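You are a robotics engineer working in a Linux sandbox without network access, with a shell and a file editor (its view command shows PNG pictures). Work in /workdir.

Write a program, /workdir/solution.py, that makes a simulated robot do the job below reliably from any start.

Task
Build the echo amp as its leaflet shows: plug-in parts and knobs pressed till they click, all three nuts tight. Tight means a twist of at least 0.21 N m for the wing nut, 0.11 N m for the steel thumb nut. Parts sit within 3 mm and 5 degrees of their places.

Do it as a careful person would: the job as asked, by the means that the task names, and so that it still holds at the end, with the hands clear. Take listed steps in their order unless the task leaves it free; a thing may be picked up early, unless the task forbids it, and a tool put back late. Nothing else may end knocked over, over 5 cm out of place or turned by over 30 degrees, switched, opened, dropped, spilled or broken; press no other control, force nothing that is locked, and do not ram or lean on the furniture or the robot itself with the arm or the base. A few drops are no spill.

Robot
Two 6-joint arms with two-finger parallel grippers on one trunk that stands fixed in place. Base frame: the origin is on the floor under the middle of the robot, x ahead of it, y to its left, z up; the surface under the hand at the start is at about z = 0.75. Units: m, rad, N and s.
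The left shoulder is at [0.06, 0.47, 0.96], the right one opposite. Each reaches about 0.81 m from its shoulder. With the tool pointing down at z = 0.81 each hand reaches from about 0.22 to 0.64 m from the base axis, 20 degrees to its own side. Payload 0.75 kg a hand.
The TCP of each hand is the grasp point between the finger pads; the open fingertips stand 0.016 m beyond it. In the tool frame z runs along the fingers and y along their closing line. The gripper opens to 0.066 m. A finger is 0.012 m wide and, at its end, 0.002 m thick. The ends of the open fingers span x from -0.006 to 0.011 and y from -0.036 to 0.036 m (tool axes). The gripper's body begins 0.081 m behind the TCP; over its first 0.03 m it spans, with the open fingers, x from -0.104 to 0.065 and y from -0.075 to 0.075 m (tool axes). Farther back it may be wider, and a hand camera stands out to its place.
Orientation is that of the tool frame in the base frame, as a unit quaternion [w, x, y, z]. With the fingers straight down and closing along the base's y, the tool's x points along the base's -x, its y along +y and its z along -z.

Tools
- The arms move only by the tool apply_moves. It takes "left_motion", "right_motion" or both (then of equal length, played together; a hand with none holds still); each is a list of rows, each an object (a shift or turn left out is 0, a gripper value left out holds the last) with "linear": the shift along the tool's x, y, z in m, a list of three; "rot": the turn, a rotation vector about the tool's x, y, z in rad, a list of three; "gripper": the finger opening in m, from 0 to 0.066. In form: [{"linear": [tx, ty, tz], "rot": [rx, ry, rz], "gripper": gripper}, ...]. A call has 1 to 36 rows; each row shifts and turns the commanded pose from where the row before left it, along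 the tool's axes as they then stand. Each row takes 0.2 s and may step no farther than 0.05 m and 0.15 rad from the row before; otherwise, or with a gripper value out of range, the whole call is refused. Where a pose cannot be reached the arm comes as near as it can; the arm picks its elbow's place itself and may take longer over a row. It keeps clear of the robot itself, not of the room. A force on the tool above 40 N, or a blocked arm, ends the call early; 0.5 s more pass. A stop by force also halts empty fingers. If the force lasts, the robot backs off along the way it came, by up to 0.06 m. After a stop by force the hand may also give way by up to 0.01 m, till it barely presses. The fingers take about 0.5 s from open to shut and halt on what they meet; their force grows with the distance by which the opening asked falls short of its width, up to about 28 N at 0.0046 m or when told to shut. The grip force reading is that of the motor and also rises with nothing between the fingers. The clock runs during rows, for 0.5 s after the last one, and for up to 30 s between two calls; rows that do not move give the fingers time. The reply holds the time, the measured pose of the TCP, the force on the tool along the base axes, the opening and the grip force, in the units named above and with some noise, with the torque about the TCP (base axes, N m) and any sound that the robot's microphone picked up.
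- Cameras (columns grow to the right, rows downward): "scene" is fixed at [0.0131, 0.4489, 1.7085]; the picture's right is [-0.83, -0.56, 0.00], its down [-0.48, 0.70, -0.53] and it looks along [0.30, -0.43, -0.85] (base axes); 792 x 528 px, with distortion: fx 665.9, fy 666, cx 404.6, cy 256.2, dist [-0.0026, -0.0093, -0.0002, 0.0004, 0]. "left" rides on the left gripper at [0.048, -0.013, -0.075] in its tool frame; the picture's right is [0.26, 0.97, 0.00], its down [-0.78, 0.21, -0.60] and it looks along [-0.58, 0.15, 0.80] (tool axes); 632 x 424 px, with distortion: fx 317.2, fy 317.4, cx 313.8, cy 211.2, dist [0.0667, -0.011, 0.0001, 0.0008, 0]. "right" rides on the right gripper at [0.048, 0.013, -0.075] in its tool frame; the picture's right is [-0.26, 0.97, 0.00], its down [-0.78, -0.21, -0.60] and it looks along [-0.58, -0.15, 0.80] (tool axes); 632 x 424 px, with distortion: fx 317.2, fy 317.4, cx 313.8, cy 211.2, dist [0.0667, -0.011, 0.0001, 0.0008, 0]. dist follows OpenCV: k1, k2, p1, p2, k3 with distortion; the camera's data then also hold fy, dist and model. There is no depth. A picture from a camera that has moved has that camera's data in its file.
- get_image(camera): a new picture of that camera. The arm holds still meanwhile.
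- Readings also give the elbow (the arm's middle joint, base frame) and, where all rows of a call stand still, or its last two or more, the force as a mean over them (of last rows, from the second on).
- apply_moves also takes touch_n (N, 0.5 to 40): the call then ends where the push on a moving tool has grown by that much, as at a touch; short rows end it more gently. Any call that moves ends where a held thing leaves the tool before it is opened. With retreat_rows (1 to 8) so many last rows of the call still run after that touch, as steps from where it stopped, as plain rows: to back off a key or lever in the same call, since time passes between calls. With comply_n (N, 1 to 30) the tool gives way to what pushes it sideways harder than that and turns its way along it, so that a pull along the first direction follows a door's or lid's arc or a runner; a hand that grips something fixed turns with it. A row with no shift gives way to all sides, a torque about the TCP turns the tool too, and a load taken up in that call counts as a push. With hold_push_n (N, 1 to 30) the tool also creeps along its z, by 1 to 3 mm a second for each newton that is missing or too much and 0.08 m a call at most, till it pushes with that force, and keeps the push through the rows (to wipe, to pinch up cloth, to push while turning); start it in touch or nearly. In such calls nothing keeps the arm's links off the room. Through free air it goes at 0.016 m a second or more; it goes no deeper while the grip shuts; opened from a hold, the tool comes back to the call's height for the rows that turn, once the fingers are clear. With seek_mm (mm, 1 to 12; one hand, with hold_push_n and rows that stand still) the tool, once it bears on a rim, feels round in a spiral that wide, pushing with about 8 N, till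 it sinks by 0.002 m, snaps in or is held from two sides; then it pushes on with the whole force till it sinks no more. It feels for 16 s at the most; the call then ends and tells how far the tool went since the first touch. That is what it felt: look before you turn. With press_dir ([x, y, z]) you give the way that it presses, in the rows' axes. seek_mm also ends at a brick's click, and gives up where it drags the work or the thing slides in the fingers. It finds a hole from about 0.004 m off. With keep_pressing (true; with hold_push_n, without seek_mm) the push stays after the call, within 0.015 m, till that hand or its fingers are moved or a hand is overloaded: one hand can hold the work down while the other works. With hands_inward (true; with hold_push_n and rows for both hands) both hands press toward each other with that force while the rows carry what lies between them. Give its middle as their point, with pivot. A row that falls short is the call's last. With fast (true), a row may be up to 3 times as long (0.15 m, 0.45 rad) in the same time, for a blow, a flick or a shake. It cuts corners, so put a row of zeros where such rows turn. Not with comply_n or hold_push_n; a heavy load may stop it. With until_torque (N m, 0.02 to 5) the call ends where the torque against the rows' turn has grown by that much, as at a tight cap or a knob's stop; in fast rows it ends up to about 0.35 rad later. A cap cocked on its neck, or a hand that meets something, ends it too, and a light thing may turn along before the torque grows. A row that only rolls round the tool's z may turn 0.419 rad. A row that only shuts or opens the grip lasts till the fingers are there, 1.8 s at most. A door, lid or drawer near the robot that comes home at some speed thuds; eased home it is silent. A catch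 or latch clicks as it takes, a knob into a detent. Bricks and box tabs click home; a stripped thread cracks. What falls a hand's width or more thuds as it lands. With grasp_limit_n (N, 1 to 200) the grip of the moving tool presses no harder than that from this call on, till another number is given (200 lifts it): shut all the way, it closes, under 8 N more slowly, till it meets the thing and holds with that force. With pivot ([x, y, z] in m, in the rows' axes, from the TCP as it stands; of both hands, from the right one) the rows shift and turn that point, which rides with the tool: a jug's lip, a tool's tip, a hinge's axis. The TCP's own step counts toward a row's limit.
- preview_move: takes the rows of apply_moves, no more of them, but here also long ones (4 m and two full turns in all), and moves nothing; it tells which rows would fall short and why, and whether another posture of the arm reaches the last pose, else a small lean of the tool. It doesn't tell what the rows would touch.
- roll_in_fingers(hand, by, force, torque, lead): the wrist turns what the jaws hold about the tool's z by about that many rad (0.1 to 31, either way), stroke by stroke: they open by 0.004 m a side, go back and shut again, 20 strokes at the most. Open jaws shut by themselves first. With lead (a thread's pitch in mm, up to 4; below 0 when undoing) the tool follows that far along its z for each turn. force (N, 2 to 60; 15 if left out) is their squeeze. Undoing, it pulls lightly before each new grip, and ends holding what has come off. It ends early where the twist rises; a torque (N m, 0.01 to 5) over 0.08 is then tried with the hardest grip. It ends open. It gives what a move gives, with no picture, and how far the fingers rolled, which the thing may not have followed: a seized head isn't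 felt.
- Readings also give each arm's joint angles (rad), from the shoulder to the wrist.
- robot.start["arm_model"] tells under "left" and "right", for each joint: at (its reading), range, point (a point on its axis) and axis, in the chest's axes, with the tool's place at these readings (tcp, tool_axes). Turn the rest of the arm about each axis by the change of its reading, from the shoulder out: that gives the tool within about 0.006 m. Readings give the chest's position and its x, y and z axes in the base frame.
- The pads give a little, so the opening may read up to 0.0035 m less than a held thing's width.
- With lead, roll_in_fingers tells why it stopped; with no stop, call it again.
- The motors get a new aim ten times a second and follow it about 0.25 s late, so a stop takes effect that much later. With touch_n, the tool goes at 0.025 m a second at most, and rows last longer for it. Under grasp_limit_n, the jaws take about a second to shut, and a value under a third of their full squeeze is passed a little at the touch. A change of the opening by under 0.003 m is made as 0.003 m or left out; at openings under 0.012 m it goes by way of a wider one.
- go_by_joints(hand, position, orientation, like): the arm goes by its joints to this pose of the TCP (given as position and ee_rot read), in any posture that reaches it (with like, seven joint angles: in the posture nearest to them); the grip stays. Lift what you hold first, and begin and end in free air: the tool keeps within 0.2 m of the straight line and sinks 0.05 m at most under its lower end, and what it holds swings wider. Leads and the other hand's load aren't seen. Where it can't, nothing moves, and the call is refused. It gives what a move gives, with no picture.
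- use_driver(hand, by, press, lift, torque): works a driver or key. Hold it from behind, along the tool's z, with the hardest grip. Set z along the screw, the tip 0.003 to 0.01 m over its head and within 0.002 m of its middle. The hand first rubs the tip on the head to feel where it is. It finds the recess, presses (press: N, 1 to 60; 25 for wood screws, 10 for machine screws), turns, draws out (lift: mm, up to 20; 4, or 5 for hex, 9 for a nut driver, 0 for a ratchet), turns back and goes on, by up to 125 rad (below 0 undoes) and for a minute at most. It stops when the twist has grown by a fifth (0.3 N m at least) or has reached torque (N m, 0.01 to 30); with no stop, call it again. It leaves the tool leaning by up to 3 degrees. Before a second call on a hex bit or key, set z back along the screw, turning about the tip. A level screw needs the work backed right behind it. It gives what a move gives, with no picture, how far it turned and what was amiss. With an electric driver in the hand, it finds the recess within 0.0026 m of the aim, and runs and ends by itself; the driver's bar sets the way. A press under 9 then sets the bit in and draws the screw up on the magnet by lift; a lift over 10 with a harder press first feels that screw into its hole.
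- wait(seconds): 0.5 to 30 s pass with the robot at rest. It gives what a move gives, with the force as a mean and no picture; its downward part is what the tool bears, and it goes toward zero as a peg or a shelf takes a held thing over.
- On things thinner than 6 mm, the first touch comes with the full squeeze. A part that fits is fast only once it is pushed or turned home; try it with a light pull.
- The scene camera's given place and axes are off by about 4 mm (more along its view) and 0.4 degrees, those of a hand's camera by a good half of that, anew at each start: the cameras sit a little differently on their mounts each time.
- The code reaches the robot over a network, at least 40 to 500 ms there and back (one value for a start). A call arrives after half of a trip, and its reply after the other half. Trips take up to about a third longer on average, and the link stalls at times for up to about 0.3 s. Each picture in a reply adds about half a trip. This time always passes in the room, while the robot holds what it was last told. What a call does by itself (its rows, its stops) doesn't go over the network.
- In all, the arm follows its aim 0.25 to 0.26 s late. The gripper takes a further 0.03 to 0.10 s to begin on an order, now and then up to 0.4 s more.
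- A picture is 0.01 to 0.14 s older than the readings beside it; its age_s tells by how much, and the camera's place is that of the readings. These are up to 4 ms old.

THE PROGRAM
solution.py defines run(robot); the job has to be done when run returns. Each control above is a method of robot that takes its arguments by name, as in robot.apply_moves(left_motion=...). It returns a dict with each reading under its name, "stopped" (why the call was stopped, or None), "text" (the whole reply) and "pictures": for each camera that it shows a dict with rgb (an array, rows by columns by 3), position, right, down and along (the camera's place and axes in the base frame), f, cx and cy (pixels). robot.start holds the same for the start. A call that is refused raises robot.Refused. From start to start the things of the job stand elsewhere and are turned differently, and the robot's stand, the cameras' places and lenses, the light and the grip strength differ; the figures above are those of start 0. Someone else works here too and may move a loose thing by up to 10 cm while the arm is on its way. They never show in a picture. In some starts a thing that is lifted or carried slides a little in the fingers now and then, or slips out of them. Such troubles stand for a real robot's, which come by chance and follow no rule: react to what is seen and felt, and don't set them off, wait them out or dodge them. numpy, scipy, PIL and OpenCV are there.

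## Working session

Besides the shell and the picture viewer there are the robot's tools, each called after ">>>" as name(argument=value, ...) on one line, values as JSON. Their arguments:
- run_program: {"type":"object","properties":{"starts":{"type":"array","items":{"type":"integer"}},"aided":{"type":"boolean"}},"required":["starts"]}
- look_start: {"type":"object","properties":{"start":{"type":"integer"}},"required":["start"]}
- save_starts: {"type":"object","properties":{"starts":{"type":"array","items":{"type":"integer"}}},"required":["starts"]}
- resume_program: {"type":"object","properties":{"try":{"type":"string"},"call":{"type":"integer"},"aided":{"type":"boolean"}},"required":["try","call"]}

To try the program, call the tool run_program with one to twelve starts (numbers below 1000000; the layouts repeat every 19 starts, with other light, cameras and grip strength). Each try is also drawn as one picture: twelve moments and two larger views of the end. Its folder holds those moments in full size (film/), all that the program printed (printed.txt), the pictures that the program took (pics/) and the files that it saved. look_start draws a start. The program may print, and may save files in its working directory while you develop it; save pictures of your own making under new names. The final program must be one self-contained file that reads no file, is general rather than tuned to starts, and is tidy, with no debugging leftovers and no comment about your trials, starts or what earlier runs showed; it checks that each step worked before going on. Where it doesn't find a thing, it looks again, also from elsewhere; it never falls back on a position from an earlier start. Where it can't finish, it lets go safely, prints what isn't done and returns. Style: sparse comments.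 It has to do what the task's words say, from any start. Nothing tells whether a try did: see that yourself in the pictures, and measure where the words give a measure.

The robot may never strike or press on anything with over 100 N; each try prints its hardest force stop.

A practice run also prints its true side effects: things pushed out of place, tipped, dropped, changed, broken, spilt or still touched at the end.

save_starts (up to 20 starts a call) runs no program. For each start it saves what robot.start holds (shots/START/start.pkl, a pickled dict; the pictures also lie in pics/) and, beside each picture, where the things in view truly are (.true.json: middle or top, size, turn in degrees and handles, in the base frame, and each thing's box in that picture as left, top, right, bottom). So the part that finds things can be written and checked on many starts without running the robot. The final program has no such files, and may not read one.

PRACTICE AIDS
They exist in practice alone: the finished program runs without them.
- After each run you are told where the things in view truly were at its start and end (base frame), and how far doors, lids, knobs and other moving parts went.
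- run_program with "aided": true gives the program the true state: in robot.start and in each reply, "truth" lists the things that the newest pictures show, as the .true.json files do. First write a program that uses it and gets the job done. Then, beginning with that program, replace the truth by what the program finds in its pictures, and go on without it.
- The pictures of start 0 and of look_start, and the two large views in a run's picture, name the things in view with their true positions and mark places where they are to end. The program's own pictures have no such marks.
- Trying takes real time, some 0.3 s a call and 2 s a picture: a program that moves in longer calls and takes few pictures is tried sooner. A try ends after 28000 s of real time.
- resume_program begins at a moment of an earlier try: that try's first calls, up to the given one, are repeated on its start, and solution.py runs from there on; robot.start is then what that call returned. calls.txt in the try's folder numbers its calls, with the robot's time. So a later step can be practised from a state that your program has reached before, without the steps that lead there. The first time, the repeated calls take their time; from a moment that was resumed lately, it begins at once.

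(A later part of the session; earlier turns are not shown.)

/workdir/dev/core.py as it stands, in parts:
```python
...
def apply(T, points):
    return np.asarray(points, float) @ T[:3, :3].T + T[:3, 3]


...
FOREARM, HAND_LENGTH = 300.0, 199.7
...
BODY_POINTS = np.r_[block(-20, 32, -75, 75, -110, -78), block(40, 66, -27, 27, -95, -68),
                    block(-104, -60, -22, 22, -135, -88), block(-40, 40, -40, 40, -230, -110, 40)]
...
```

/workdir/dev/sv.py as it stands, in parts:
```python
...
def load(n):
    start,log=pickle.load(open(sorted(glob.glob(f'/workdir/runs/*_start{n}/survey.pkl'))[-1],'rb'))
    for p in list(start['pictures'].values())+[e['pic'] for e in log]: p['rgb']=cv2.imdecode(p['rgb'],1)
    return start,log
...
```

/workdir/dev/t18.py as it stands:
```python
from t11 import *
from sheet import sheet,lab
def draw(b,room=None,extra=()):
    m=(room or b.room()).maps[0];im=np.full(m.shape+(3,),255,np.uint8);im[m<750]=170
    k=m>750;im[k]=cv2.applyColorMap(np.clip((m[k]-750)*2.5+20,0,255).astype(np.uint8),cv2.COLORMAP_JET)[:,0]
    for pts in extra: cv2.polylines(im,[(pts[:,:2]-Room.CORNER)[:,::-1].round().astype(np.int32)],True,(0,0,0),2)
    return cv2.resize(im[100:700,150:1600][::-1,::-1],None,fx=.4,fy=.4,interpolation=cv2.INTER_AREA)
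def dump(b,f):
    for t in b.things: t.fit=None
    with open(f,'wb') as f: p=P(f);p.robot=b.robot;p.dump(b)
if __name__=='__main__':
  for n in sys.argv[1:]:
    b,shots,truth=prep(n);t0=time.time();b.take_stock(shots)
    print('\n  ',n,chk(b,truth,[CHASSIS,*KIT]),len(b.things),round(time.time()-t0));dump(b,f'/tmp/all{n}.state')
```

```bash
cd /workdir/dev; cat src/p9_bench.py
```

```text
# ---------------------------------------------------------------- handling things

# Tool poses, from a point, that show the point at a slant between the open fingers.
PEEKS = np.array([pose(R=DOWN @ about(Y, lean * DEG)) @ pose((back, 0, -height))
                  for lean in LEANS[:9] for back, height in ((55, 50), (70, 85))])


class Bench(World):
    """The arms' skills at the table."""

    def travel(self, arm, goal, opening=None):
        if not self.other(arm).parked:
            self.park(self.other(arm))
        arm.parked = False
        self.steer(arm, goal, opening)

    def park(self, arm):
        side = np.sign(arm.shoulder[Y])
        self.steer(arm, pose((330, side * 480, 980), about(Z, -side * 0.3) @ DOWN))
        arm.parked = True

    def steer(self, arm, goal, opening=None):
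        cargo = apply(arm.held.local, arm.held.shape.points) if arm.held else np.zeros((0, 3))
        path = route(self.room(), arm, goal, max(arm.gap, opening or 0), cargo)
        motions = np.diff([arm.exact_joints()] + path, axis=0)
        path = [q + arm.trail(motion) for q, motion in zip(path, motions) if np.abs(motion).max() > 0.004]
        if path:
            arm.follow(path + [path[-1]])
        if opening is not None and abs(opening - arm.opening) > 0.5:
            arm.grip(opening)
        arm.lead = np.zeros(6)

    def settle(self, arm, goal, sideways, upward):
        for _ in range(5):
            arm.land(goal)
            miss = apply(arm.T, PINCH) - apply(goal, PINCH)
            if norm(miss[:2]) < sideways and abs(miss[Z]) < upward:
                break

    def find_top(self, thing):
        """Looks at an end of a lying part to learn which end is its top."""
        tools = shifted(YAWS[:, None] @ PEEKS, thing.middle).reshape(-1, 4, 4)
        room, costs, votes = self.room([thing]), [], []
        for arm in self.arms:
            ways = (tools @ arm.camera.local)[:, :3, 3] - thing.middle
            sight = thing.middle + np.linspace(0.15, 1, 30)[:, None, None] * ways
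            hidden = (sight[..., Z] < room.maps[4][room.cells(sight)]).any(0)
            costs.append(grasp_costs(self.room(), arm, raised(tools, -10), 52, 0.1) + 9 * hidden + norm(ways) / 40
                         + 8 * (1 - np.abs(unit(ways) @ thing.T[:3, Z])))
        costs = np.array(costs)
        for _ in range(4):
            a, k = np.unravel_index(costs.argmin(), costs.shape)
            costs[a, norm(tools[:, :3, 3] - tools[k, :3, 3]) < 35] += 3
            arm = self.arms[a]
            self.travel(arm, tools[k], 66)
            if (arm.camera.place - thing.middle) @ thing.T[:3, Z] < 0:
                thing.local, votes = half_turned(thing.local, thing.shape), [-vote for vote in votes]
            view = self.view(arm)
            if not self.measure(view, arm, thing, NUDGED):
                raise Failed(f"the {thing.name} is not where it was")
            marked, plain = (view.shades(view.project(apply(thing.fit.T, points))[None])[0].mean(0)
                             for points in thing.kind.badge)
            silver = shade(SILVER) - shade(thing.shape.colour)
            votes.append((marked - plain) @ silver / (silver @ silver) - 0.24)
            self.note(view, arm, f"top {thing.name} {np.round(votes, 2)} {thing.fit.share:.2f}")
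            if abs(sum(votes)) > 0.12:
                break
        if sum(votes) < 0:
            thing.local = half_turned(thing.local, thing.shape)
        thing.top_known = True

    def take(self, arm, thing, grip):
        start, width = thing.middle, grip.width

        def goal():
            return thing.T @ grip.T

        def check():
            if not self.look(arm, thing, doubt=NUDGED) or norm(thing.middle - start) > 12:
                raise Failed(f"the {thing.name} is not where it was")

        self.travel(arm, raised(goal(), 42), self.room([thing]).opening(goal(), grip))
        check()
        arm.land(raised(goal(), 14))
        check()
        self.settle(arm, goal(), 1.0, 0.8)
        off = twist_between(np.eye(4), inverse(arm.T) @ goal())
        arm.grip(0)
        if not max(width - 4.5, 0.6 * width) < arm.gap < width + 2:
            raise Failed(f"the grip missed the {thing.name}")
        thing.origin = thing.T
        thing.reset(arm, nudged(np.eye(4), off * (1, 0, 1, 0, 1, 0)) @ inverse(grip.T), IN_HAND)
        arm.held, arm.load, arm.hold = thing, thing.kind.weight, grip

    def check_grip(self, arm, at_amp=False):
        """Measures how the held thing lies in the fingers."""
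        thing = arm.held
        if arm.gap < 0.5 * arm.hold.width or not self.look(arm, thing, SLIPPED, at_amp):
            raise Failed(f"the {thing.name} is not in the fingers as it was")

    def let_go(self, arm, parent):
        thing, arm.held, arm.load = arm.held, None, 0.0
        thing.attach(parent)
        arm.grip(self.room([thing]).opening(arm.T, arm.hold))
        arm.rise(35)

    def set_down(self, arm, T, checked=True):
        thing = arm.held

        def goal(height):
            return raised(T @ inverse(thing.local), height)

        self.travel(arm, goal(25))
        if checked:
            self.check_grip(arm)
        arm.land(goal(4))
        arm.sink(thing.place[Z] - T[Z, 3] + 1)
        self.let_go(arm, None)
        thing.reset(None, T, SET_DOWN)
        if not self.look(arm, thing, doubt=NUDGED):
            raise Failed(f"the {thing.name} did not stay as it was set down")

    def free(self, arm):
        """Puts back what the hand carries, opens it and lifts it clear."""
        thing = arm.held
        for _ in range(2):
            if arm.held and not thing.mounted and arm.gap > 0.5 * arm.hold.width:
                with suppress(Failed):
                    arm.rise(25)
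                    self.set_down(arm, thing.origin, checked=False)
        if arm.held and thing.mounted:
            thing.attach(None if thing is self.chassis else self.chassis)
        elif arm.held:
            self.things.remove(thing)
        arm.held, arm.load = None, 0.0
        with suppress(Stopped):
            arm.grip(min(arm.gap + 10, 66))
            arm.rise(45)

    def drag(self, arm, goal):
        """Pulls what the hand grips along the table till the tool is at the goal."""
        lead = np.zeros(6)
        for _ in range(10):
            way = twist_between(arm.T, goal)
            if norm(way[:2]) < 5:
                break
            q = arm.joints(nudged(arm.T, way * min(1, 20 / norm(way[:2]))))
            arm.go(q + lead)
            lead = np.clip(lead + 0.6 * (q - arm.exact_joints()), -0.1, 0.1)
        arm.go(arm.exact_joints())

    def haul(self, chassis, goal):
        """Slides the chassis over the table."""
        costs = self.costs(self.room([chassis]), CHASSIS, [chassis.T, goal], 0.3).sum(0)[..., 0]
        a, g = np.unravel_index(costs.argmin(), costs.shape)
        if np.isinf(costs.min()):
            raise Failed("the chassis is out of reach")
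        arm = self.arms[a]
        self.take(arm, chassis, CHASSIS.grips[g])
        for _ in range(8):
            chassis.loosen(NUDGED / 4 + IN_HAND / 4)
            way = twist_between(chassis.T, goal) if self.look(arm, chassis, doubt=NUDGED) else np.zeros(6)
            print("   haul", arm.name, way[:3].round(), (way[3:] / DEG).round(1), round(arm.gap, 1))
            if norm(way[:2]) < 7:
                break
            self.drag(arm, nudged(chassis.T, way * min(1, 45 / norm(way[:2]))) @ inverse(chassis.local))
        self.let_go(arm, None)
        chassis.reset(None, CHASSIS.resting(chassis.T), spread((3, 3, 1), (0.1, 0.1, 2)))
        if not self.look(arm, chassis, doubt=NUDGED):
            raise Failed("the chassis is not where it was left")

    def spots(self, room, thing, goal):
        """Poses in which to set a thing down, for either arm and between the two, and how cramped they are."""
        grid = np.array([(x, y, TABLE_Z) for x in range(290, 640, 10) for y in range(-520, 530, 10)])
        free = room.free_radius(grid) - min(thing.shape.radius, 40)
        far = np.array([norm(grid[:, :2] - arm.shoulder[:2]) for arm in self.arms])
        detour = norm(grid - thing.place) + norm(grid - goal)
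        merits = [np.minimum(free, 90) - 0.5 * np.maximum(np.abs(d - 420) - 50, 0) - 0.05 * detour for d in far]
        merits += [np.minimum(free, 40) - 0.5 * np.maximum(far[k], 650) - np.maximum(far[1 - k], 560) for k in (0, 1)]
        merits += [np.minimum(free, 55) - np.maximum(far.max(0), 570)]
        chosen, left = [], free > 12
        for merit in merits + merits:
            if left.any():
                chosen.append(np.where(left, merit, -np.inf).argmax())
                left &= norm(grid - grid[chosen[-1]]) > 25
        poses = thing.kind.poses
        if tilt_of(thing.T) > 2.5:
            poses = np.r_[poses, poses[tilt_of(poses) < 1] @ thing.kind.flip]
        poses = shifted(poses, grid[chosen, None]).reshape(-1, 4, 4)
        free = room.free_radius(placed(poses, thing.shape.points)).min(1)
        return poses[free > 10], np.maximum(50 - free[free > 10], 0) / 20

    def costs(self, room, kind, poses, lean_cost):
        """Grasp costs by pose, arm, grip and symmetric turn of the part."""
        tools = np.reshape(poses, (-1, 1, 1, 4, 4)) @ kind.turns @ kind.tools[:, None]
        return np.stack([grasp_costs(room, arm, tools, kind.widths[:, None], lean_cost) for arm in self.arms],
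                        1) + kind.fines[:, None]

    def plan(self, thing, site):
        """The arm and grip to take a thing with, and where to set it down first. With no site, it is only put aside."""
        kind, room = thing.kind, self.room([thing])
        here = self.costs(room, kind, thing.T, 0.3)[0]
        direct = np.full(here.shape[:2], np.inf)
        if site:
            direct = self.costs(room, kind, site.T, 1e3 if site.torque else 1.0)[0].min(-1)
            direct[:, kind.fines >= MAKESHIFT] = np.inf
        onward = direct
        if (here.min(-1) + direct).min() > REGRASP:
            poses, cramped = self.spots(room, thing, site.T[:3, 3] if site else thing.place)
            there = self.costs(room, kind, poses, 0.3) + cramped[:, None, None, None] / 2
            detour = norm(poses[:, :3, 3] - thing.place) / 400
            for _ in range(4):
                beyond = (there.min(-1) + onward).min((1, 2)) if site else detour
                through = there + REGRASP + beyond[:, None, None, None]
                onward = np.minimum(direct, through.min((0, 3), initial=np.inf))
        total = here + onward[..., None]
        a, g, turn_index = np.unravel_index(total.argmin(), total.shape)
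        if total.min() > 100:
            raise Failed(f"no way to bring the {thing.name} to its place")
        stop = None
        if direct[a, g] > onward[a, g]:
            k, other_turn = np.unravel_index(through[:, a, g].argmin(), through[:, a, g].shape)
            stop = poses[k] @ kind.turns[other_turn]
        self.total = total.min()
        return self.arms[a], g, kind.turns[turn_index], stop

    def ease(self, thing, without=(), ghosts=()):
        """The cost of the best grip on a thing where it lies, as if other things were gone or were there."""
        return self.costs(Room(self.ground, self.bodies([thing, *without]) + list(ghosts)), thing.kind, thing.T, 0.3).min()

    def clear_away(self, things, area):
        """Puts things aside, off the area that these points span."""
        ground = self.ground.copy()
        Room.stamp(self.ground, area * (1, 1, 0) + (TABLE_Z + 0.5) * UP)
        try:
            for thing in things:
                self.lift(thing, None)
        finally:
            self.ground = ground

    def unblock(self, thing):
        """Moves a loose neighbour that keeps the hand from a thing."""
        if np.isinf(self.ease(thing)):
            for other in sorted(self.loose(), key=lambda other: norm(other.place - thing.place))[1:6]:
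                if np.isfinite(self.ease(thing, [other])) and np.isfinite(self.ease(other)):
                    return self.clear_away([other], thing.place + 75 * YAWS[:, :3, X])

    def lift(self, thing, site):
        """Picks a thing up and, if it needs another grip, sets it down. Returns the arm that still holds it."""
        self.unblock(thing)
        if not thing.top_known and tilt_of(thing.T) > 1:
            self.find_top(thing)
        arm, g, turned, stop = self.plan(thing, site)
        thing.local, grip = thing.local @ turned, thing.kind.grips[g]
        if stop is None and thing.shape.radius > 50:
            self.travel(arm, raised(site.T @ grip.T, 45), 66)
            if not self.bearings(self.view(arm), arm):
                raise Failed("the amp is not where it was")
        self.take(arm, thing, grip)
        arm.rise(20)
        self.check_grip(arm)
        if stop is None:
            return arm
        self.set_down(arm, stop)
        return None

    def fetch(self, thing, site):
        """Gets the thing into a hand that can bring it to its site. Returns that arm."""
        for _ in range(7):
            arm = self.lift(thing, site)
            if arm:
                return arm
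        raise Failed(f"the {thing.name} could not be regrasped")

    def enter(self, arm, site):
        """Lines the held part up over its site and lowers it in, feeling around if it does not go."""
        thing = arm.held
        tools = site.T @ site.kind.turns @ inverse(thing.local)
        awkward = grasp_costs(self.room(), arm, tools, arm.hold.width, 1.0)
        roll = joints_for(shifted(tools, -arm.shoulder))[0][:, 5]
        site.local = site.local @ site.kind.turns[(np.minimum(awkward, 50) + 0.1 * np.abs(roll + 1.5 * (site.torque > 0))).argmin()]

        def goal(height, side=(0, 0)):
            return shifted(site.T @ inverse(thing.local), (*side, site.entry + height))

        self.travel(arm, goal(60 if thing.kind is HOOD else 25))
        self.check_grip(arm, True)
        for attempt in range(9):
            side = 0.45 * np.sqrt(max(attempt - 1, 0)) * about(Z, 2.4 * attempt)[:2, X]
            for landing in range(5):
                arm.land(goal(3, side))
                if not landing:
                    self.check_grip(arm, True)
                off = apply(thing.T, site.keys) - apply(goal(3, side) @ thing.local, site.keys)
                if norm(off[:, :2]).max() < site.play * (1 + landing / 5):
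                    break
            before = site.miss(thing)
            arm.sink(site.miss(thing)[1] - site.entry + 4.5)
            if site.miss(thing)[1] > site.entry - 2.2:
                print("   stuck", np.round(site.miss(thing), 2), arm.force)
                arm.go(arm.aim + arm.lean_on(-3 * UP, thing.place))
            print("   enter", attempt, landing, np.round(before, 2), np.round(site.miss(thing), 2), arm.force)
            if site.miss(thing)[1] < site.entry - 2.2:
                return
        raise Failed(f"the {thing.name} does not go in")

    def press(self, arm, site, point, forces):
        """Bears down harder and harder till the part is heard to click or something gives."""
        q, level = arm.aim, arm.place[Z]
        with suppress(Stopped):
            for force in forces:
                if "snap" in arm.heard or arm.place[Z] < level - 2.5:
                    break
                arm.go(q + arm.lean_on(-force * UP, point))
                print("   press", force, arm.force, round(arm.place[Z] - level, 1), arm.heard)
            arm.go(q)
        site.done = "snap" in arm.heard

    def insert(self, thing, site):
        """Brings a part to its site. A nut is left in the fingers, on the start of its thread."""
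        arm = self.fetch(thing, site)
        arm.heard = ""
        self.enter(arm, site)
        site.part, site.arm, thing.mounted = thing, arm, True
        if site.torque:
            arm.sink(site.miss(thing)[1] - 4)
            return
        arm.sink(site.miss(thing)[1] + 0.5)
        if site.clicks:
            self.press(arm, site, thing.place, (7, 10, 13, 16))
        else:
            arm.go(arm.aim + arm.lean_on(-3 * UP, thing.place))
        print("   seat", np.round(site.miss(thing), 2))
        self.chassis.loosen(JOLTED * (1 + site.miss(thing)[0] ** 2))
        self.let_go(arm, site.base)
        thing.reset(site.base, site.local @ spin(yaw_of(inverse(site.T) @ thing.T)), SEATED)
        seen = self.look(arm, thing, SLIPPED, True)
        sideways, height = site.miss(thing)
        print("   left", seen, np.round(site.miss(thing), 2))
        site.done |= not site.clicks and seen and sideways < 3 and height < 2

    def push_home(self, site):
        """Presses on the top of a part that stands in its socket, with the fingertips."""
        thing, kind = site.part, site.kind
        top = thing.shape.high[Z] * UP
        grips = (kind.turns[:, None] @ kind.tools[kind.widths == kind.widths[0]]).reshape(-1, 4, 4)
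        grips = shifted(grips, top - (grips @ (PINCH[X], 0, TIP, 1))[:, :3])
        room, tools = self.room([thing]), thing.T @ grips
        costs = np.array([grasp_costs(room, arm, tools, -3, 2.0) + 0.01 * norm((tools - arm.T)[:, :3, Y]) + arm.parked
                          for arm in self.arms])
        a, g = np.unravel_index(costs.argmin(), costs.shape)
        arm, grip = self.arms[a], grips[g]
        self.travel(arm, raised(thing.T @ grip, 25), 0 if kind.shape.high[:2].max() < 11 else 12)
        if not self.look(arm, thing, SLIPPED, True) or site.miss(thing)[0] > 4:
            site.give_up()
        self.settle(arm, raised(thing.T @ grip, 4), 1.2, 2)
        arm.heard = ""
        arm.sink(4.5)
        self.press(arm, site, apply(thing.T, top), (10, 14, 18, 21))
        arm.rise(30)
        self.chassis.loosen(JOLTED)

    def regrip(self, site, ahead):
        """Grips a nut on its thread, so far ahead of the roll axis."""
        nut, arm, winged = site.part, site.arm, site.kind is WING

        def goal():
            heading = joints_for(shifted(pose(nut.place, DOWN), -arm.shoulder))[0][5] + 1.45
            heading += wrap(yaw_of(nut.T) - heading, np.pi) if winged else 0
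            R = about(Z, heading) @ DOWN
            return pose(nut.place + (TIP + (4.5 if winged else 3.8) - site.miss(nut)[1]) * UP - ahead * R[:, X], R)

        if arm.parked or norm(arm.place - nut.place) > 35:
            self.travel(arm, raised(goal(), 25), 42 if winged else 26)
            if not self.look(arm, nut, SLIPPED, True):
                site.give_up()
        self.settle(arm, goal(), 1.0, 0.7)
        arm.grip(0)
        nut.attach(arm)
        arm.held = nut

    def screw(self, site):
        """Turns a nut home in strokes. A wing nut is tight at its torque, a round one once the fingers have slipped on it."""
        nut, arm, winged = site.part, site.arm, site.kind is WING
        height, free, proof, near_seat, unseen = min(site.miss(nut)[1], 5.0), [], 0.0, False, 0
        for stroke in range(32):
            if not arm.held:
                self.regrip(site, 2.5 if near_seat else 0.8)
            start, idle = arm.aim, np.mean(free) if free else 0.1
            if winged:
                extra = arm.twist(np.pi, 0.45, idle + 1.45 * site.torque) - idle
                proof += 0.5 * (near_seat and extra[-1] >= 1.45 * site.torque)
            else:
                extra = (arm.twist(1.8, 0.3) if near_seat else arm.twist(np.pi, 0.45)) - idle
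                proof += near_seat * max(extra.mean(), 0) / (2.7 * site.torque)
            free += list(extra + idle) if stroke and height > 2 else []
            height = max(height - (arm.aim - start)[5] / 7.3, 0)
            seated = site.local @ pose((0, 0, height), about(Z, yaw_of(inverse(site.T) @ nut.T)))
            nut.reset(site.base, seated, spread((0.3, 0.3, 0.5), (0.3, 0.3, 15 if winged else 1)))
            arm.held = None
            self.chassis.loosen(4 * JOLTED)
            arm.grip(42 if winged else 26)
            if not stroke or height < 1.5:
                self.look(arm, nut, at_amp=True)
            arm.go(start)
            unseen = 0 if self.look(arm, nut, at_amp=True) else unseen + 1
            height = site.miss(nut)[1]
            near_seat = height < 0.7 or height < 2 and extra.mean() > 0.06
            print("   stroke", stroke, np.round(site.miss(nut), 1), round(idle, 3), (extra * 100).round(), round(proof, 2), TRUE(self, nut))
            if unseen > 2 and not proof:
                site.give_up()
            if proof >= 1:
                site.done = True
                return arm.rise(35)
        raise Failed(f"the {nut.name} does not tighten")
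```

```bash
cd /workdir/dev; cat devkit.py; cat e17.py; cat ed.py; cat fl.sh; cat t23.py
```

```text
import pickle,os,json,time,glob,io
import core
from core import *
np.set_printoptions(legacy="1.25",precision=2,suppress=True,linewidth=170)
KINDS={k.name:k for k in vars(core).values() if isinstance(k,Kind)}
ALIAS={'amplifier chassis':'chassis','amplifier hood':'hood','steel thumb nut':'thumb nut','flat fuse':'fuse','blue player module':'blue module','red radio module':'red module'}
def kind_of(n):
    n=ALIAS.get(n,n)
    return KINDS.get(n) or (KNOB if 'knob' in n else None)
def truth_pose(t):
    k=kind_of(t['name']);R=about(Z,t['yaw']*DEG)
    if t['tilt']>45: R=R@about(X,np.pi/2)
    return pose(np.array(t['centre'])*1000-R@k.shape.middle,R)
def from_truth(b,truth):
    for t in truth:
        k=kind_of(t['name'])
        if k is None: print('unknown',t['name']);continue
        T=truth_pose(t)
        if abs(T[2,3]-750)<2.5 and t['tilt']<45 or k is CHASSIS: T[2,3]=750
        b.add(k,T,np.diag(np.r_[1,1,2 if k is CHASSIS else .3,.3*DEG,.3*DEG,1*DEG]**2))
NV=[0]
def snap(b,view,arm,tag=''):
    os.makedirs('views',exist_ok=True)
    pickle.dump(dict(tag=tag,hand=arm.name,pic=view.picture,camera=view.camera,tool=arm.T,gap=arm.gap,time=arm.reply['time'],
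        things=[(t.name,t.T,getattr(t.parent,'name',None)) for t in b.things],truth=b.robot.truth),open(f'views/{NV[0]:03d}.pkl','wb'));NV[0]+=1
_vi=View.__init__
def vi(self,picture,*a,**k): _vi(self,picture,*a,**k);self.picture=picture
View.__init__=vi
_measure=World.measure;TXT=[]
def measure(self,view,arm,t,*a,**k):
    before=inverse(arm.camera.T)@t.T;t.fit=None
    ok=_measure(self,view,arm,t,*a,**k)
    d=twist_between(arm.camera.T@before,t.T)
    if t.fit and t.fit.count: TXT.append(f"|{t.name[:5]}{'' if ok else ' NO'} {t.fit.share:.2f}/{t.fit.count} {norm(d[:3]):.1f} {norm(d[3:])/DEG:.1f}")
    return ok
World.measure=measure
_view=World.view
def view(self,*a,**k): World.last=v=_view(self,*a,**k);return v
World.view=view
_look=World.look
def look(self,arm,*a,**k):
    TXT.clear();ok=_look(self,arm,*a,**k)
    print(f'  v{NV[0]} {arm.name[0]}'+''.join(TXT));snap(self,World.last,arm)
    return ok
World.look=look
_bear=World.bearings
def bearings(self,view,arm,*a):
    import sys
    if sys._getframe(1).f_code.co_name!='lift': return _bear(self,view,arm,*a)
    TXT.clear();ok=_bear(self,view,arm);print(f'  v{NV[0]} {arm.name[0]}'+''.join(TXT));snap(self,view,arm);return ok
World.bearings=bearings
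def note(self,view,arm,txt): print(f'  v{NV[0]} {arm.name[0]}',txt);snap(self,view,arm)
World.note=note
class P(pickle.Pickler):
    def persistent_id(s,o):
        if o is s.robot: return 'robot'
        if isinstance(o,Kind): return 'K'+o.name
        if isinstance(o,Shape):
            for k in KINDS.values():
                if k.shape is o: return 'S'+k.name
class U(pickle.Unpickler):
    def persistent_load(s,p): return s.robot if p=='robot' else KINDS[p[1:]] if p[0]=='K' else KINDS[p[1:]].shape
def save(b,name):
    for t in b.things: t.fit=None
    with open(name+'.state','wb') as f: p=P(f);p.robot=b.robot;p.dump(b)
    print('SAVED',name,'call',b.robot.calls,'t',max(a.reply['time'] for a in b.arms))
def restore(robot,path):
    with open(path,'rb') as f: u=U(f);u.robot=robot;return u.load()
class Counting:
    def __init__(s,robot,calls=0): s._r=robot;s.calls=calls;s.start=robot.start;s.Refused=robot.Refused;s.verbose=False;s.truth=None
    def __getattr__(s,n):
        f=getattr(s._r,n)
        def g(**k):
            s.calls+=1
            try: r=f(**k)
            except s.Refused as e: print('    REFUSED',s.calls,n,e,np.round(k.get('like',0),2));raise
            if r.get('truth'): s.truth=r['truth']
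            extra=[l for l in r['text'].split('\n') if l and not l.startswith(('time','left_','right_','chest','truth','stops so far','stopped in','left joints allow','right joints allow'))] if n!='get_image' else []
            if r.get('stopped') or extra: print(f'    #{s.calls} {n[:2]} t={r.get("time")}',(r.get("stopped") or '')[:90],[l[:150] for l in extra if not l.startswith('stopped (')])
            return r
        return g
def st(arm,goal=None,tag=''):
    s=f'  {tag} t={arm.reply["time"]} p={arm.place.round(1)} gap={arm.gap:.1f} gf={arm.reply[arm.name+"_gripper_force"]} F={arm.force} tq={arm.reply[arm.name+"_torque"]} lag={((arm.aim-arm.exact_joints())*1e3).round(0)}'
    if goal is not None: e=twist_between(goal,arm.T);s+=f' err={e[:3].round(1)} {(e[3:]/DEG).round(1)}'
    print(s)
_call=Arm.call
def call(self,control,**k):
    try: _call(self,control,**k)
    finally:
        r=self.reply
        with open('joints.log','ab') as f: pickle.dump(dict(hand=self.name,control=control,aim=self.aim.copy(),q=self.exact_joints(),F=self.force,tq=np.array(r[self.name+'_torque']),stop=r['stopped'],t=r['time'],T=self.T,held=getattr(self.held,'name',None),gap=self.gap),f)
Arm.call=call
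def resume(robot,run,name,calls):
    robot=Counting(robot,calls);b=restore(robot,glob.glob(f'/workdir/runs/{run}*/{name}.state')[0]);return robot,b
def one(b,k,i=0): return b.all_of(k)[i]
def rel(thing,site,tag=''):
    L=inverse(site)@thing.T;print(f'  {tag} rel {L[:3,3].round(2)} rot {(turn_vector(L[:3,:3])/DEG).round(1)}')
class Dummy:
    calls=0;Refused=Exception
def offline(run,name): return restore(Dummy(),glob.glob(f'/workdir/runs/{run}*/{name}.state')[0])
def why(b,thing,T,arms=None,top=4):
    k=thing.kind;room=b.room([thing]);rows=[]
    for arm in arms or b.arms:
        for g,(G,w) in enumerate(zip(k.tools,k.widths)):
            P=T@k.turns@G;c=grasp_costs(room,arm,P,w,1.);sp=np.minimum(arm.spare_reach(P),arm.spare_reach(raised(P,40))+2);o=opening_for(w,3)
            for i in range(len(P)):
                p=P[i:i+1]
                if sp[i]>-10 and tilt_of(p[0])>124*DEG and abs(p[0,2,1])<.15:
                    cl=[room.above(p,BODY_POINTS,7)[0]-7]+[room.above(p,np.r_[x+(0,o/2,0),(x+(0,o/2,0))*(1,-1,1)],m)[0] for x,m in((TIP_POINTS,1),(SHANK_POINTS,3))]
                    rows.append((min(min(cl),sp[i]-14),f'     {arm.name[0]} g{g} w{w} lean {180-tilt_of(p[0])/DEG:.0f} cost {c[i]:.1f} spare {sp[i]:.0f} body/tip/shank {np.round(cl)}'))
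    for _,r in sorted(rows,reverse=True)[:top]: print(r)
def wall(b,x): Room.stamp(b.ground,np.array([(xx,y,1500) for xx in (x,950) for y in (-900,800)]))

_plan=Bench.plan
def plan(self,thing,site):
    t0=time.time();arm,g,tu,stop=r=_plan(self,thing,site);G=thing.T@tu@thing.kind.tools[g]
    print('PLAN',thing.name,arm.name,'grip',g,thing.kind.widths[g],'tilt',round(180-tilt_of(G)/DEG),'at',thing.place.round(),'stop',None if stop is None else (stop[:3,3].round(),round(tilt_of(stop)/DEG)),f'cost {self.total:.1f} {time.time()-t0:.1f}s');return r
Bench.plan=plan

def keep(self,shots):
    pack=lambda p: dict(p,rgb=cv2.imencode('.png',p['rgb'])[1])
    start=dict(self.robot.start);start['pictures']={k:pack(p) for k,p in start['pictures'].items()}
    log=[dict(hand=a.name,reply={k:v for k,v in r.items() if k not in('pictures','text')},pic=pack(p),truth=[]) for a,r,p in shots]
    pickle.dump((start,log),open(f'tour{self.tours}.pkl','wb'))
Job.keep=keep

import sys,traceback,builtins
OUT=sys.stdout;SUM=[];NS=[0]
def where(e): return ' < '.join(f'{f.name}:{f.lineno}' for f in traceback.extract_tb(e.__traceback__)[::-1] if f.filename.endswith('core.py'))
_fill=Job.fill
def fill(self,site):
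    i=self.sites.index(site)+2;save(self,f's{i}_{NS[0]}');print('=====',i,site.kind.name);self.step=i;_fill(self,site)
Job.fill=fill
_work=Job.work
def work(self):
    try:
        if getattr(self,'skip',False):
            self.skip=False
            for site in self.undone(): self.fill(site)
        else: _work(self)
    except Exception as e:
        NS[0]+=1;print('\nFAIL',repr(e),where(e));SUM.append(f'#{self.robot.calls} v{NV[0]} s{getattr(self,"step",0)} {str(e)[:55]} [{where(e)[:40]}]');save(self,f'f{NS[0]}')
        if NS[0]>=Job.most: raise KeyError('enough')
        raise
Job.work=work;Job.most=7
_mr=Job.make_room
def make_room(self): print();save(self,f's1_{NS[0]}');_mr(self)
Job.make_room=make_room
def drive(robot,state=None,skip=True):
    t=time.time();sys.stdout=open('log.txt','w',buffering=1)
    try:
        if state: robot,b=resume(robot,*state);b.skip=skip;b.measure_fingers=lambda *a:None
        else: b=Job(Counting(robot))
        if state:
            del b.measure_fingers;Job.measure_fingers=lambda *a:None
            if not skip:
                for arm in b.arms:
                    if not arm.parked: b.free(arm)
        b.build()
        for arm in b.arms: b.park(arm)
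    except Exception as e: SUM.append('CRASH '+repr(e)[:80]+where(e)[:60])
    finally: sys.stdout=OUT
    print('\n'.join(SUM[-7:]));print('undone',len(b.undone()),'wall',round((time.time()-t)/60),'cpu',round(time.process_time()))
def TRUE(b,thing):
    c=[t for t in b.robot.truth or [] if kind_of(t['name']) is thing.kind]
    if not c: return ''
    t=min(c,key=lambda t:norm(np.array(t['centre'])*1000-thing.middle));return f"T z{t['centre'][2]*1000:.1f} y{t['yaw']:.0f}"
core.TRUE=TRUE
import re
def run(robot):
    b=Job(robot);arm=b.arms[1];out=[]
    b.travel(arm,pose((400,-300,900),DOWN),40)
    for y in (-60,-160,-260,-340,-400,-470,-540):
      for head in (0,45,-45):
        for flip,lean in ((0,30),(0,48),(180,30),(180,48)):
            R=about(Z,head*DEG)@about(Y,-lean*DEG)@about(Z,flip*DEG)@DOWN
            Ts=[pose((x,y,765),R) for x in range(420,230,-10)]
            if arm.spare_reach(Ts[0])<0: continue
            cur=shifted(chain(arm.aim)[0],arm.shoulder);qs=np.linspace(arm.aim,joints_for(shifted(raised(Ts[0],60),-arm.shoulder))[0],9)[1:]
            P=[cur]+list(shifted(chain(qs)[0],arm.shoulder))+Ts
            rows=[{"linear":(s[:3,3]/1000).tolist(),"rot":turn_vector(s[:3,:3]).tolist()} for s in (inverse(a)@c for a,c in zip(P,P[1:]))]
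            try: t=robot.preview_move(right_motion=rows)['text']
            except robot.Refused as e: t='REF '+str(e)
            out.append((y,head,flip,lean,Ts,t))
    pickle.dump(out,open('prev.pkl','wb'))
    for o in out[3:6]: print(o[:4],o[5][:300])
def sub(f,a,b,n=1):
    f=f if '/' in f or f.endswith('.py') else __import__('glob').glob(f'/workdir/dev/src/{f}_*')[0]
    s=open(f).read(); assert s.count(a)>=1,(f,a)
    if n: assert s.count(a)==n,(f,a,s.count(a))
    open(f,'w').write(s.replace(a,b))
def between(f,a,b,new):
    f=f if '/' in f or f.endswith('.py') else __import__('glob').glob(f'/workdir/dev/src/{f}_*')[0]
    s=open(f).read();i=s.index(a);j=s.index(b,i) if b else len(s)
    open(f,'w').write(s[:i]+new+s[j:])
# fl.sh RUN n_before [which]
grep -v 'SAVED s' /workdir/runs/$1/log.txt | grep -B$2 -A${4:-1} -m${3:-9} '^FAIL' | cut -c1-${W:-190}
# offline dry run of the plans
from t18 import *
def dry(b,verbose=False):
    b.__class__=Job;b.ground[:141]=np.minimum(b.ground[:141],749)
    ch=b.chassis;b.sites=leaflet(ch);out=[]
    def lift(thing,site):
        b.unblock(thing);arm,g,tu,stop=core_plan(b,thing,site);thing.local=thing.local@tu;G=thing.T@thing.kind.tools[g]
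        out.append(('' if site else thing.name[:4]+':')+f'{arm.name[0]}{180-tilt_of(G)/DEG:.0f}'+(f'>{180-tilt_of((site.T if stop is None else stop)@thing.kind.tools[g])/DEG:.0f}'))
        if stop is None: out[-1]+=f'({b.total:.0f})';return arm
        thing.local=stop
    b.lift=lift
    def haul(chassis,goal):
        costs=b.costs(b.room([chassis]),CHASSIS,[chassis.T,goal],0.3).sum(0)[...,0];out.append(f'haul{costs.min():.1f}');chassis.local=goal
    b.haul=haul
    b.make_room()
    for site in b.sites:
        out.append('|'+site.kind.name[:4])
        def insert(thing,site):
            try: b.fetch(thing,site)
            except Failed as e: out.append('FAILED!!!');print('  ',thing.name,thing.middle.round(),'here');why(b,thing,thing.T);print('   site',site.T[:3,3].round());why(b,thing,site.T,top=2)
            site.part,thing.mounted,site.done=thing,True,True;thing.reset(site.base,site.local,SEATED)
        b.insert=insert;b.screw=lambda s:0
        b.fill(site)
    if '-q' not in os.environ.get('Q',''): print('   ',' '.join(out))
import devkit;core_plan=devkit._plan;devkit.save=lambda *a:0
if __name__=='__main__':
  for n in sys.argv[1:]:
    b=restore(Dummy(),f'/tmp/all{n}.state');print(n,int(n)%19,b.chassis.place.round())
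    dry(b)
```

```bash
cd /workdir/dev; cat > t26.py <<'E'
import pickle,re,numpy as np
from core import *
d=pickle.load(open('../runs/053_start0/prev.pkl','rb'))
print(len(d))
for y,head,flip,lean,Ts,text in d:
    m=re.search(r"\(row (\d+): ([^)]*)",text)
    if not m: print(y,head,flip,lean,'ok'); continue
    k=int(m.group(1))-9
    if k<0: print(y,head,flip,lean,'approach',m.group(2)[:40]); continue
    T=Ts[k]; P=apply(T,BODY_POINTS); i=P[:,0].argmin()
    w=apply(T,(0,0,-HAND_LENGTH))
    print(y,head,flip,lean,'x',T[0,3],'body',P[i].round(),'local',BODY_POINTS[i].round(),'wrist',w.round(),m.group(2)[:40])
E
python3 t26.py
```

```text
66
-60 0 0 30 x 260.0 body [ 110. -100.  944.] local [  40.  -40. -230.] wrist [160. -60. 938.] the arm would meet the robot's body; sho
-60 0 0 48 x 300.0 body [ 102. -100.  889.] local [  40.  -40. -230.] wrist [152. -60. 899.] the arm would meet the robot's body; sho
-60 0 180 30 x 320.0 body [162. -38. 830.] local [-104.  -22. -135.] wrist [220. -60. 938.] the arm would meet the robot's body; sho
-60 0 180 48 x 330.0 body [132. -20. 889.] local [ -40.  -40. -230.] wrist [182. -60. 899.] the arm would meet the robot's body; sho
-60 45 0 30 x 260.0 body [ 126. -138.  944.] local [  40.   40. -230.] wrist [ 189. -131.  938.] the arm would meet the robot's body; sho
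-60 45 0 48 x 280.0 body [ 112. -172.  889.] local [  40.   40. -230.] wrist [ 175. -165.  899.] the arm would meet the robot's body; sho
-60 45 180 30 x 290.0 body [ 156. -138.  944.] local [ -40.  -40. -230.] wrist [ 219. -131.  938.] the arm would meet the robot's body; sho
-60 45 180 48 x 300.0 body [ 132. -172.  889.] local [ -40.  -40. -230.] wrist [ 195. -165.  899.] the arm would meet the robot's body; sho
-60 -45 0 30 x 260.0 body [126.  18. 944.] local [  40.  -40. -230.] wrist [189.  11. 938.] the arm would meet the robot's body; sho
-60 -45 0 48 x 280.0 body [112.  52. 889.] local [  40.  -40. -230.] wrist [175.  45. 899.] the arm would meet the robot's body; sho
-60 -45 180 30 x 290.0 body [156.  18. 944.] local [ -40.   40. -230.] wrist [219.  11. 938.] the arm would meet the robot's body; sho
-60 -45 180 48 x 300.0 body [132.  52. 889.] local [ -40.   40. -230.] wrist [195.  45. 899.] the arm would meet the robot's body; sho
-160 0 0 30 x 260.0 body [ 110. -200.  944.] local [  40.  -40. -230.] wrist [ 160. -160.  938.] the arm would meet the robot's body; sho
-160 0 0 48 x 300.0 body [ 102. -200.  889.] local [  40.  -40. -230.] wrist [ 152. -160.  899.] the arm would meet the robot's body; sho
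-160 0 180 30 x 320.0 body [ 162. -138.  830.] local [-104.  -22. -135.] wrist [ 220. -160.  938.] the arm would meet the robot's body; sho
-160 0 180 48 x 330.0 body [ 132. -120.  889.] local [ -40.  -40. -230.] wrist [ 182. -160.  899.] the arm would meet the robot's body; sho
-160 45 180 48 x 370.0 body [ 202. -272.  889.] local [ -40.  -40. -230.] wrist [ 265. -265.  899.] joint 4 at its end (1 is at the shoulder
-160 -45 0 30 x 260.0 body [126. -82. 944.] local [  40.  -40. -230.] wrist [189. -89. 938.] the arm would meet the robot's body; sho
-160 -45 0 48 x 280.0 body [112. -48. 889.] local [  40.  -40. -230.] wrist [175. -55. 899.] the arm would meet the robot's body; sho
-160 -45 180 30 x 290.0 body [156. -82. 944.] local [ -40.   40. -230.] wrist [219. -89. 938.] the arm would meet the robot's body; sho
-160 -45 180 48 x 300.0 body [132. -48. 889.] local [ -40.   40. -230.] wrist [195. -55. 899.] the arm would meet the robot's body; sho
-260 0 0 30 x 260.0 body [ 110. -300.  944.] local [  40.  -40. -230.] wrist [ 160. -260.  938.] the arm would meet the robot's body; sho
-260 0 0 48 x 290.0 body [  92. -300.  889.] local [  40.  -40. -230.] wrist [ 142. -260.  899.] the arm would meet the robot's body; sho
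-260 0 180 30 x 320.0 body [ 162. -238.  830.] local [-104.  -22. -135.] wrist [ 220. -260.  938.] the arm would meet the robot's body; sho
-260 0 180 48 x 330.0 body [ 132. -220.  889.] local [ -40.  -40. -230.] wrist [ 182. -260.  899.] the arm would meet the robot's body; sho
-260 45 0 48 x 350.0 body [ 182. -372.  889.] local [  40.   40. -230.] wrist [ 245. -365.  899.] joint 6 at its end (1 is at the shoulder
-260 45 180 48 x 300.0 body [ 132. -372.  889.] local [ -40.  -40. -230.] wrist [ 195. -365.  899.] the arm would meet the robot's body; sho
-260 -45 0 30 x 260.0 body [ 126. -182.  944.] local [  40.  -40. -230.] wrist [ 189. -189.  938.] the arm would meet the robot's body; sho
-260 -45 0 48 x 280.0 body [ 112. -148.  889.] local [  40.  -40. -230.] wrist [ 175. -155.  899.] the arm would meet the robot's body; sho
-260 -45 180 30 x 290.0 body [ 156. -182.  944.] local [ -40.   40. -230.] wrist [ 219. -189.  938.] the arm would meet the robot's body; sho
-260 -45 180 48 x 300.0 body [ 132. -148.  889.] local [ -40.   40. -230.] wrist [ 195. -155.  899.] the arm would meet the robot's body; sho
-340 0 180 48 x 330.0 body [ 132. -300.  889.] local [ -40.  -40. -230.] wrist [ 182. -340.  899.] the arm would meet the robot's body; sho
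-340 45 0 30 x 260.0 body [ 126. -418.  944.] local [  40.   40. -230.] wrist [ 189. -411.  938.] the arm would meet the robot's body; sho
-340 45 0 48 x 360.0 body [ 192. -452.  889.] local [  40.   40. -230.] wrist [ 255. -445.  899.] joint 6 at its end (1 is at the shoulder
-340 45 180 30 x 290.0 body [ 156. -418.  944.] local [ -40.  -40. -230.] wrist [ 219. -411.  938.] the arm would meet the robot's body; sho
-340 45 180 48 x 300.0 body [ 132. -452.  889.] local [ -40.  -40. -230.] wrist [ 195. -445.  899.] the arm would meet the robot's body; sho
-340 -45 0 30 x 260.0 body [ 126. -262.  944.] local [  40.  -40. -230.] wrist [ 189. -269.  938.] the arm would meet the robot's body; sho
-340 -45 0 48 x 280.0 body [ 112. -228.  889.] local [  40.  -40. -230.] wrist [ 175. -235.  899.] the arm would meet the robot's body; sho
-340 -45 180 30 x 290.0 body [ 156. -262.  944.] local [ -40.   40. -230.] wrist [ 219. -269.  938.] the arm would meet the robot's body; sho
-340 -45 180 48 x 300.0 body [ 132. -228.  889.] local [ -40.   40. -230.] wrist [ 195. -235.  899.] the arm would meet the robot's body; sho
-400 0 180 48 x 330.0 body [ 132. -360.  889.] local [ -40.  -40. -230.] wrist [ 182. -400.  899.] the arm would meet the robot's body; sho
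-400 45 0 30 x 260.0 body [ 126. -478.  944.] local [  40.   40. -230.] wrist [ 189. -471.  938.] joint 6 at its end (1 is at the shoulder
-400 45 0 48 x 360.0 body [ 192. -512.  889.] local [  40.   40. -230.] wrist [ 255. -505.  899.] joint 6 at its end (1 is at the shoulder
-400 45 180 30 x 290.0 body [ 156. -478.  944.] local [ -40.  -40. -230.] wrist [ 219. -471.  938.] the arm would meet the robot's body; sho
-400 45 180 48 x 300.0 body [ 132. -512.  889.] local [ -40.  -40. -230.] wrist [ 195. -505.  899.] the arm would meet the robot's body; sho
-400 -45 0 30 x 260.0 body [ 126. -322.  944.] local [  40.  -40. -230.] wrist [ 189. -329.  938.] the arm would meet the robot's body; sho
-400 -45 0 48 x 280.0 body [ 112. -288.  889.] local [  40.  -40. -230.] wrist [ 175. -295.  899.] the arm would meet the robot's body; sho
-400 -45 180 30 x 290.0 body [ 156. -322.  944.] local [ -40.   40. -230.] wrist [ 219. -329.  938.] the arm would meet the robot's body; sho
-400 -45 180 48 x 300.0 body [ 132. -288.  889.] local [ -40.   40. -230.] wrist [ 195. -295.  899.] the arm would meet the robot's body; sho
-470 45 0 30 x 260.0 body [ 126. -548.  944.] local [  40.   40. -230.] wrist [ 189. -541.  938.] the arm would meet the robot's body; sho
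-470 45 0 48 x 330.0 body [ 162. -582.  889.] local [  40.   40. -230.] wrist [ 225. -575.  899.] joint 6 at its end (1 is at the shoulder
-470 45 180 30 x 290.0 body [ 156. -548.  944.] local [ -40.  -40. -230.] wrist [ 219. -541.  938.] the arm would meet the robot's body; sho
-470 45 180 48 x 300.0 body [ 132. -582.  889.] local [ -40.  -40. -230.] wrist [ 195. -575.  899.] the arm would meet the robot's body; sho
-470 -45 0 30 x 260.0 body [ 126. -392.  944.] local [  40.  -40. -230.] wrist [ 189. -399.  938.] the arm would meet the robot's body; sho
-470 -45 0 48 x 330.0 body [ 162. -358.  889.] local [  40.  -40. -230.] wrist [ 225. -365.  899.] joint 6 at its end (1 is at the shoulder
-470 -45 180 30 x 290.0 body [ 156. -392.  944.] local [ -40.   40. -230.] wrist [ 219. -399.  938.] the arm would meet the robot's body; sho
-470 -45 180 48 x 300.0 body [ 132. -358.  889.] local [ -40.   40. -230.] wrist [ 195. -365.  899.] the arm would meet the robot's body; sho
-540 0 180 48 x 330.0 body [ 132. -500.  889.] local [ -40.  -40. -230.] wrist [ 182. -540.  899.] the arm would meet the robot's body; sho
-540 45 0 30 x 260.0 body [ 126. -618.  944.] local [  40.   40. -230.] wrist [ 189. -611.  938.] the arm would meet the robot's body; sho
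-540 45 0 48 x 280.0 body [ 112. -652.  889.] local [  40.   40. -230.] wrist [ 175. -645.  899.] the arm would meet the robot's body; sho
-540 45 180 30 x 270.0 body [ 136. -618.  944.] local [ -40.  -40. -230.] wrist [ 199. -611.  938.] the arm would meet the robot's body; sho
-540 45 180 48 x 280.0 body [ 112. -652.  889.] local [ -40.  -40. -230.] wrist [ 175. -645.  899.] the arm would meet the robot's body; sho
-540 -45 0 30 x 260.0 body [ 126. -462.  944.] local [  40.  -40. -230.] wrist [ 189. -469.  938.] joint 6 at its end (1 is at the shoulder
-540 -45 0 48 x 360.0 body [ 192. -428.  889.] local [  40.  -40. -230.] wrist [ 255. -435.  899.] joint 6 at its end (1 is at the shoulder
-540 -45 180 30 x 290.0 body [ 156. -462.  944.] local [ -40.   40. -230.] wrist [ 219. -469.  938.] the arm would meet the robot's body; sho
-540 -45 180 48 x 300.0 body [ 132. -428.  889.] local [ -40.   40. -230.] wrist [ 195. -435.  899.] the arm would meet the robot's body; sho
```

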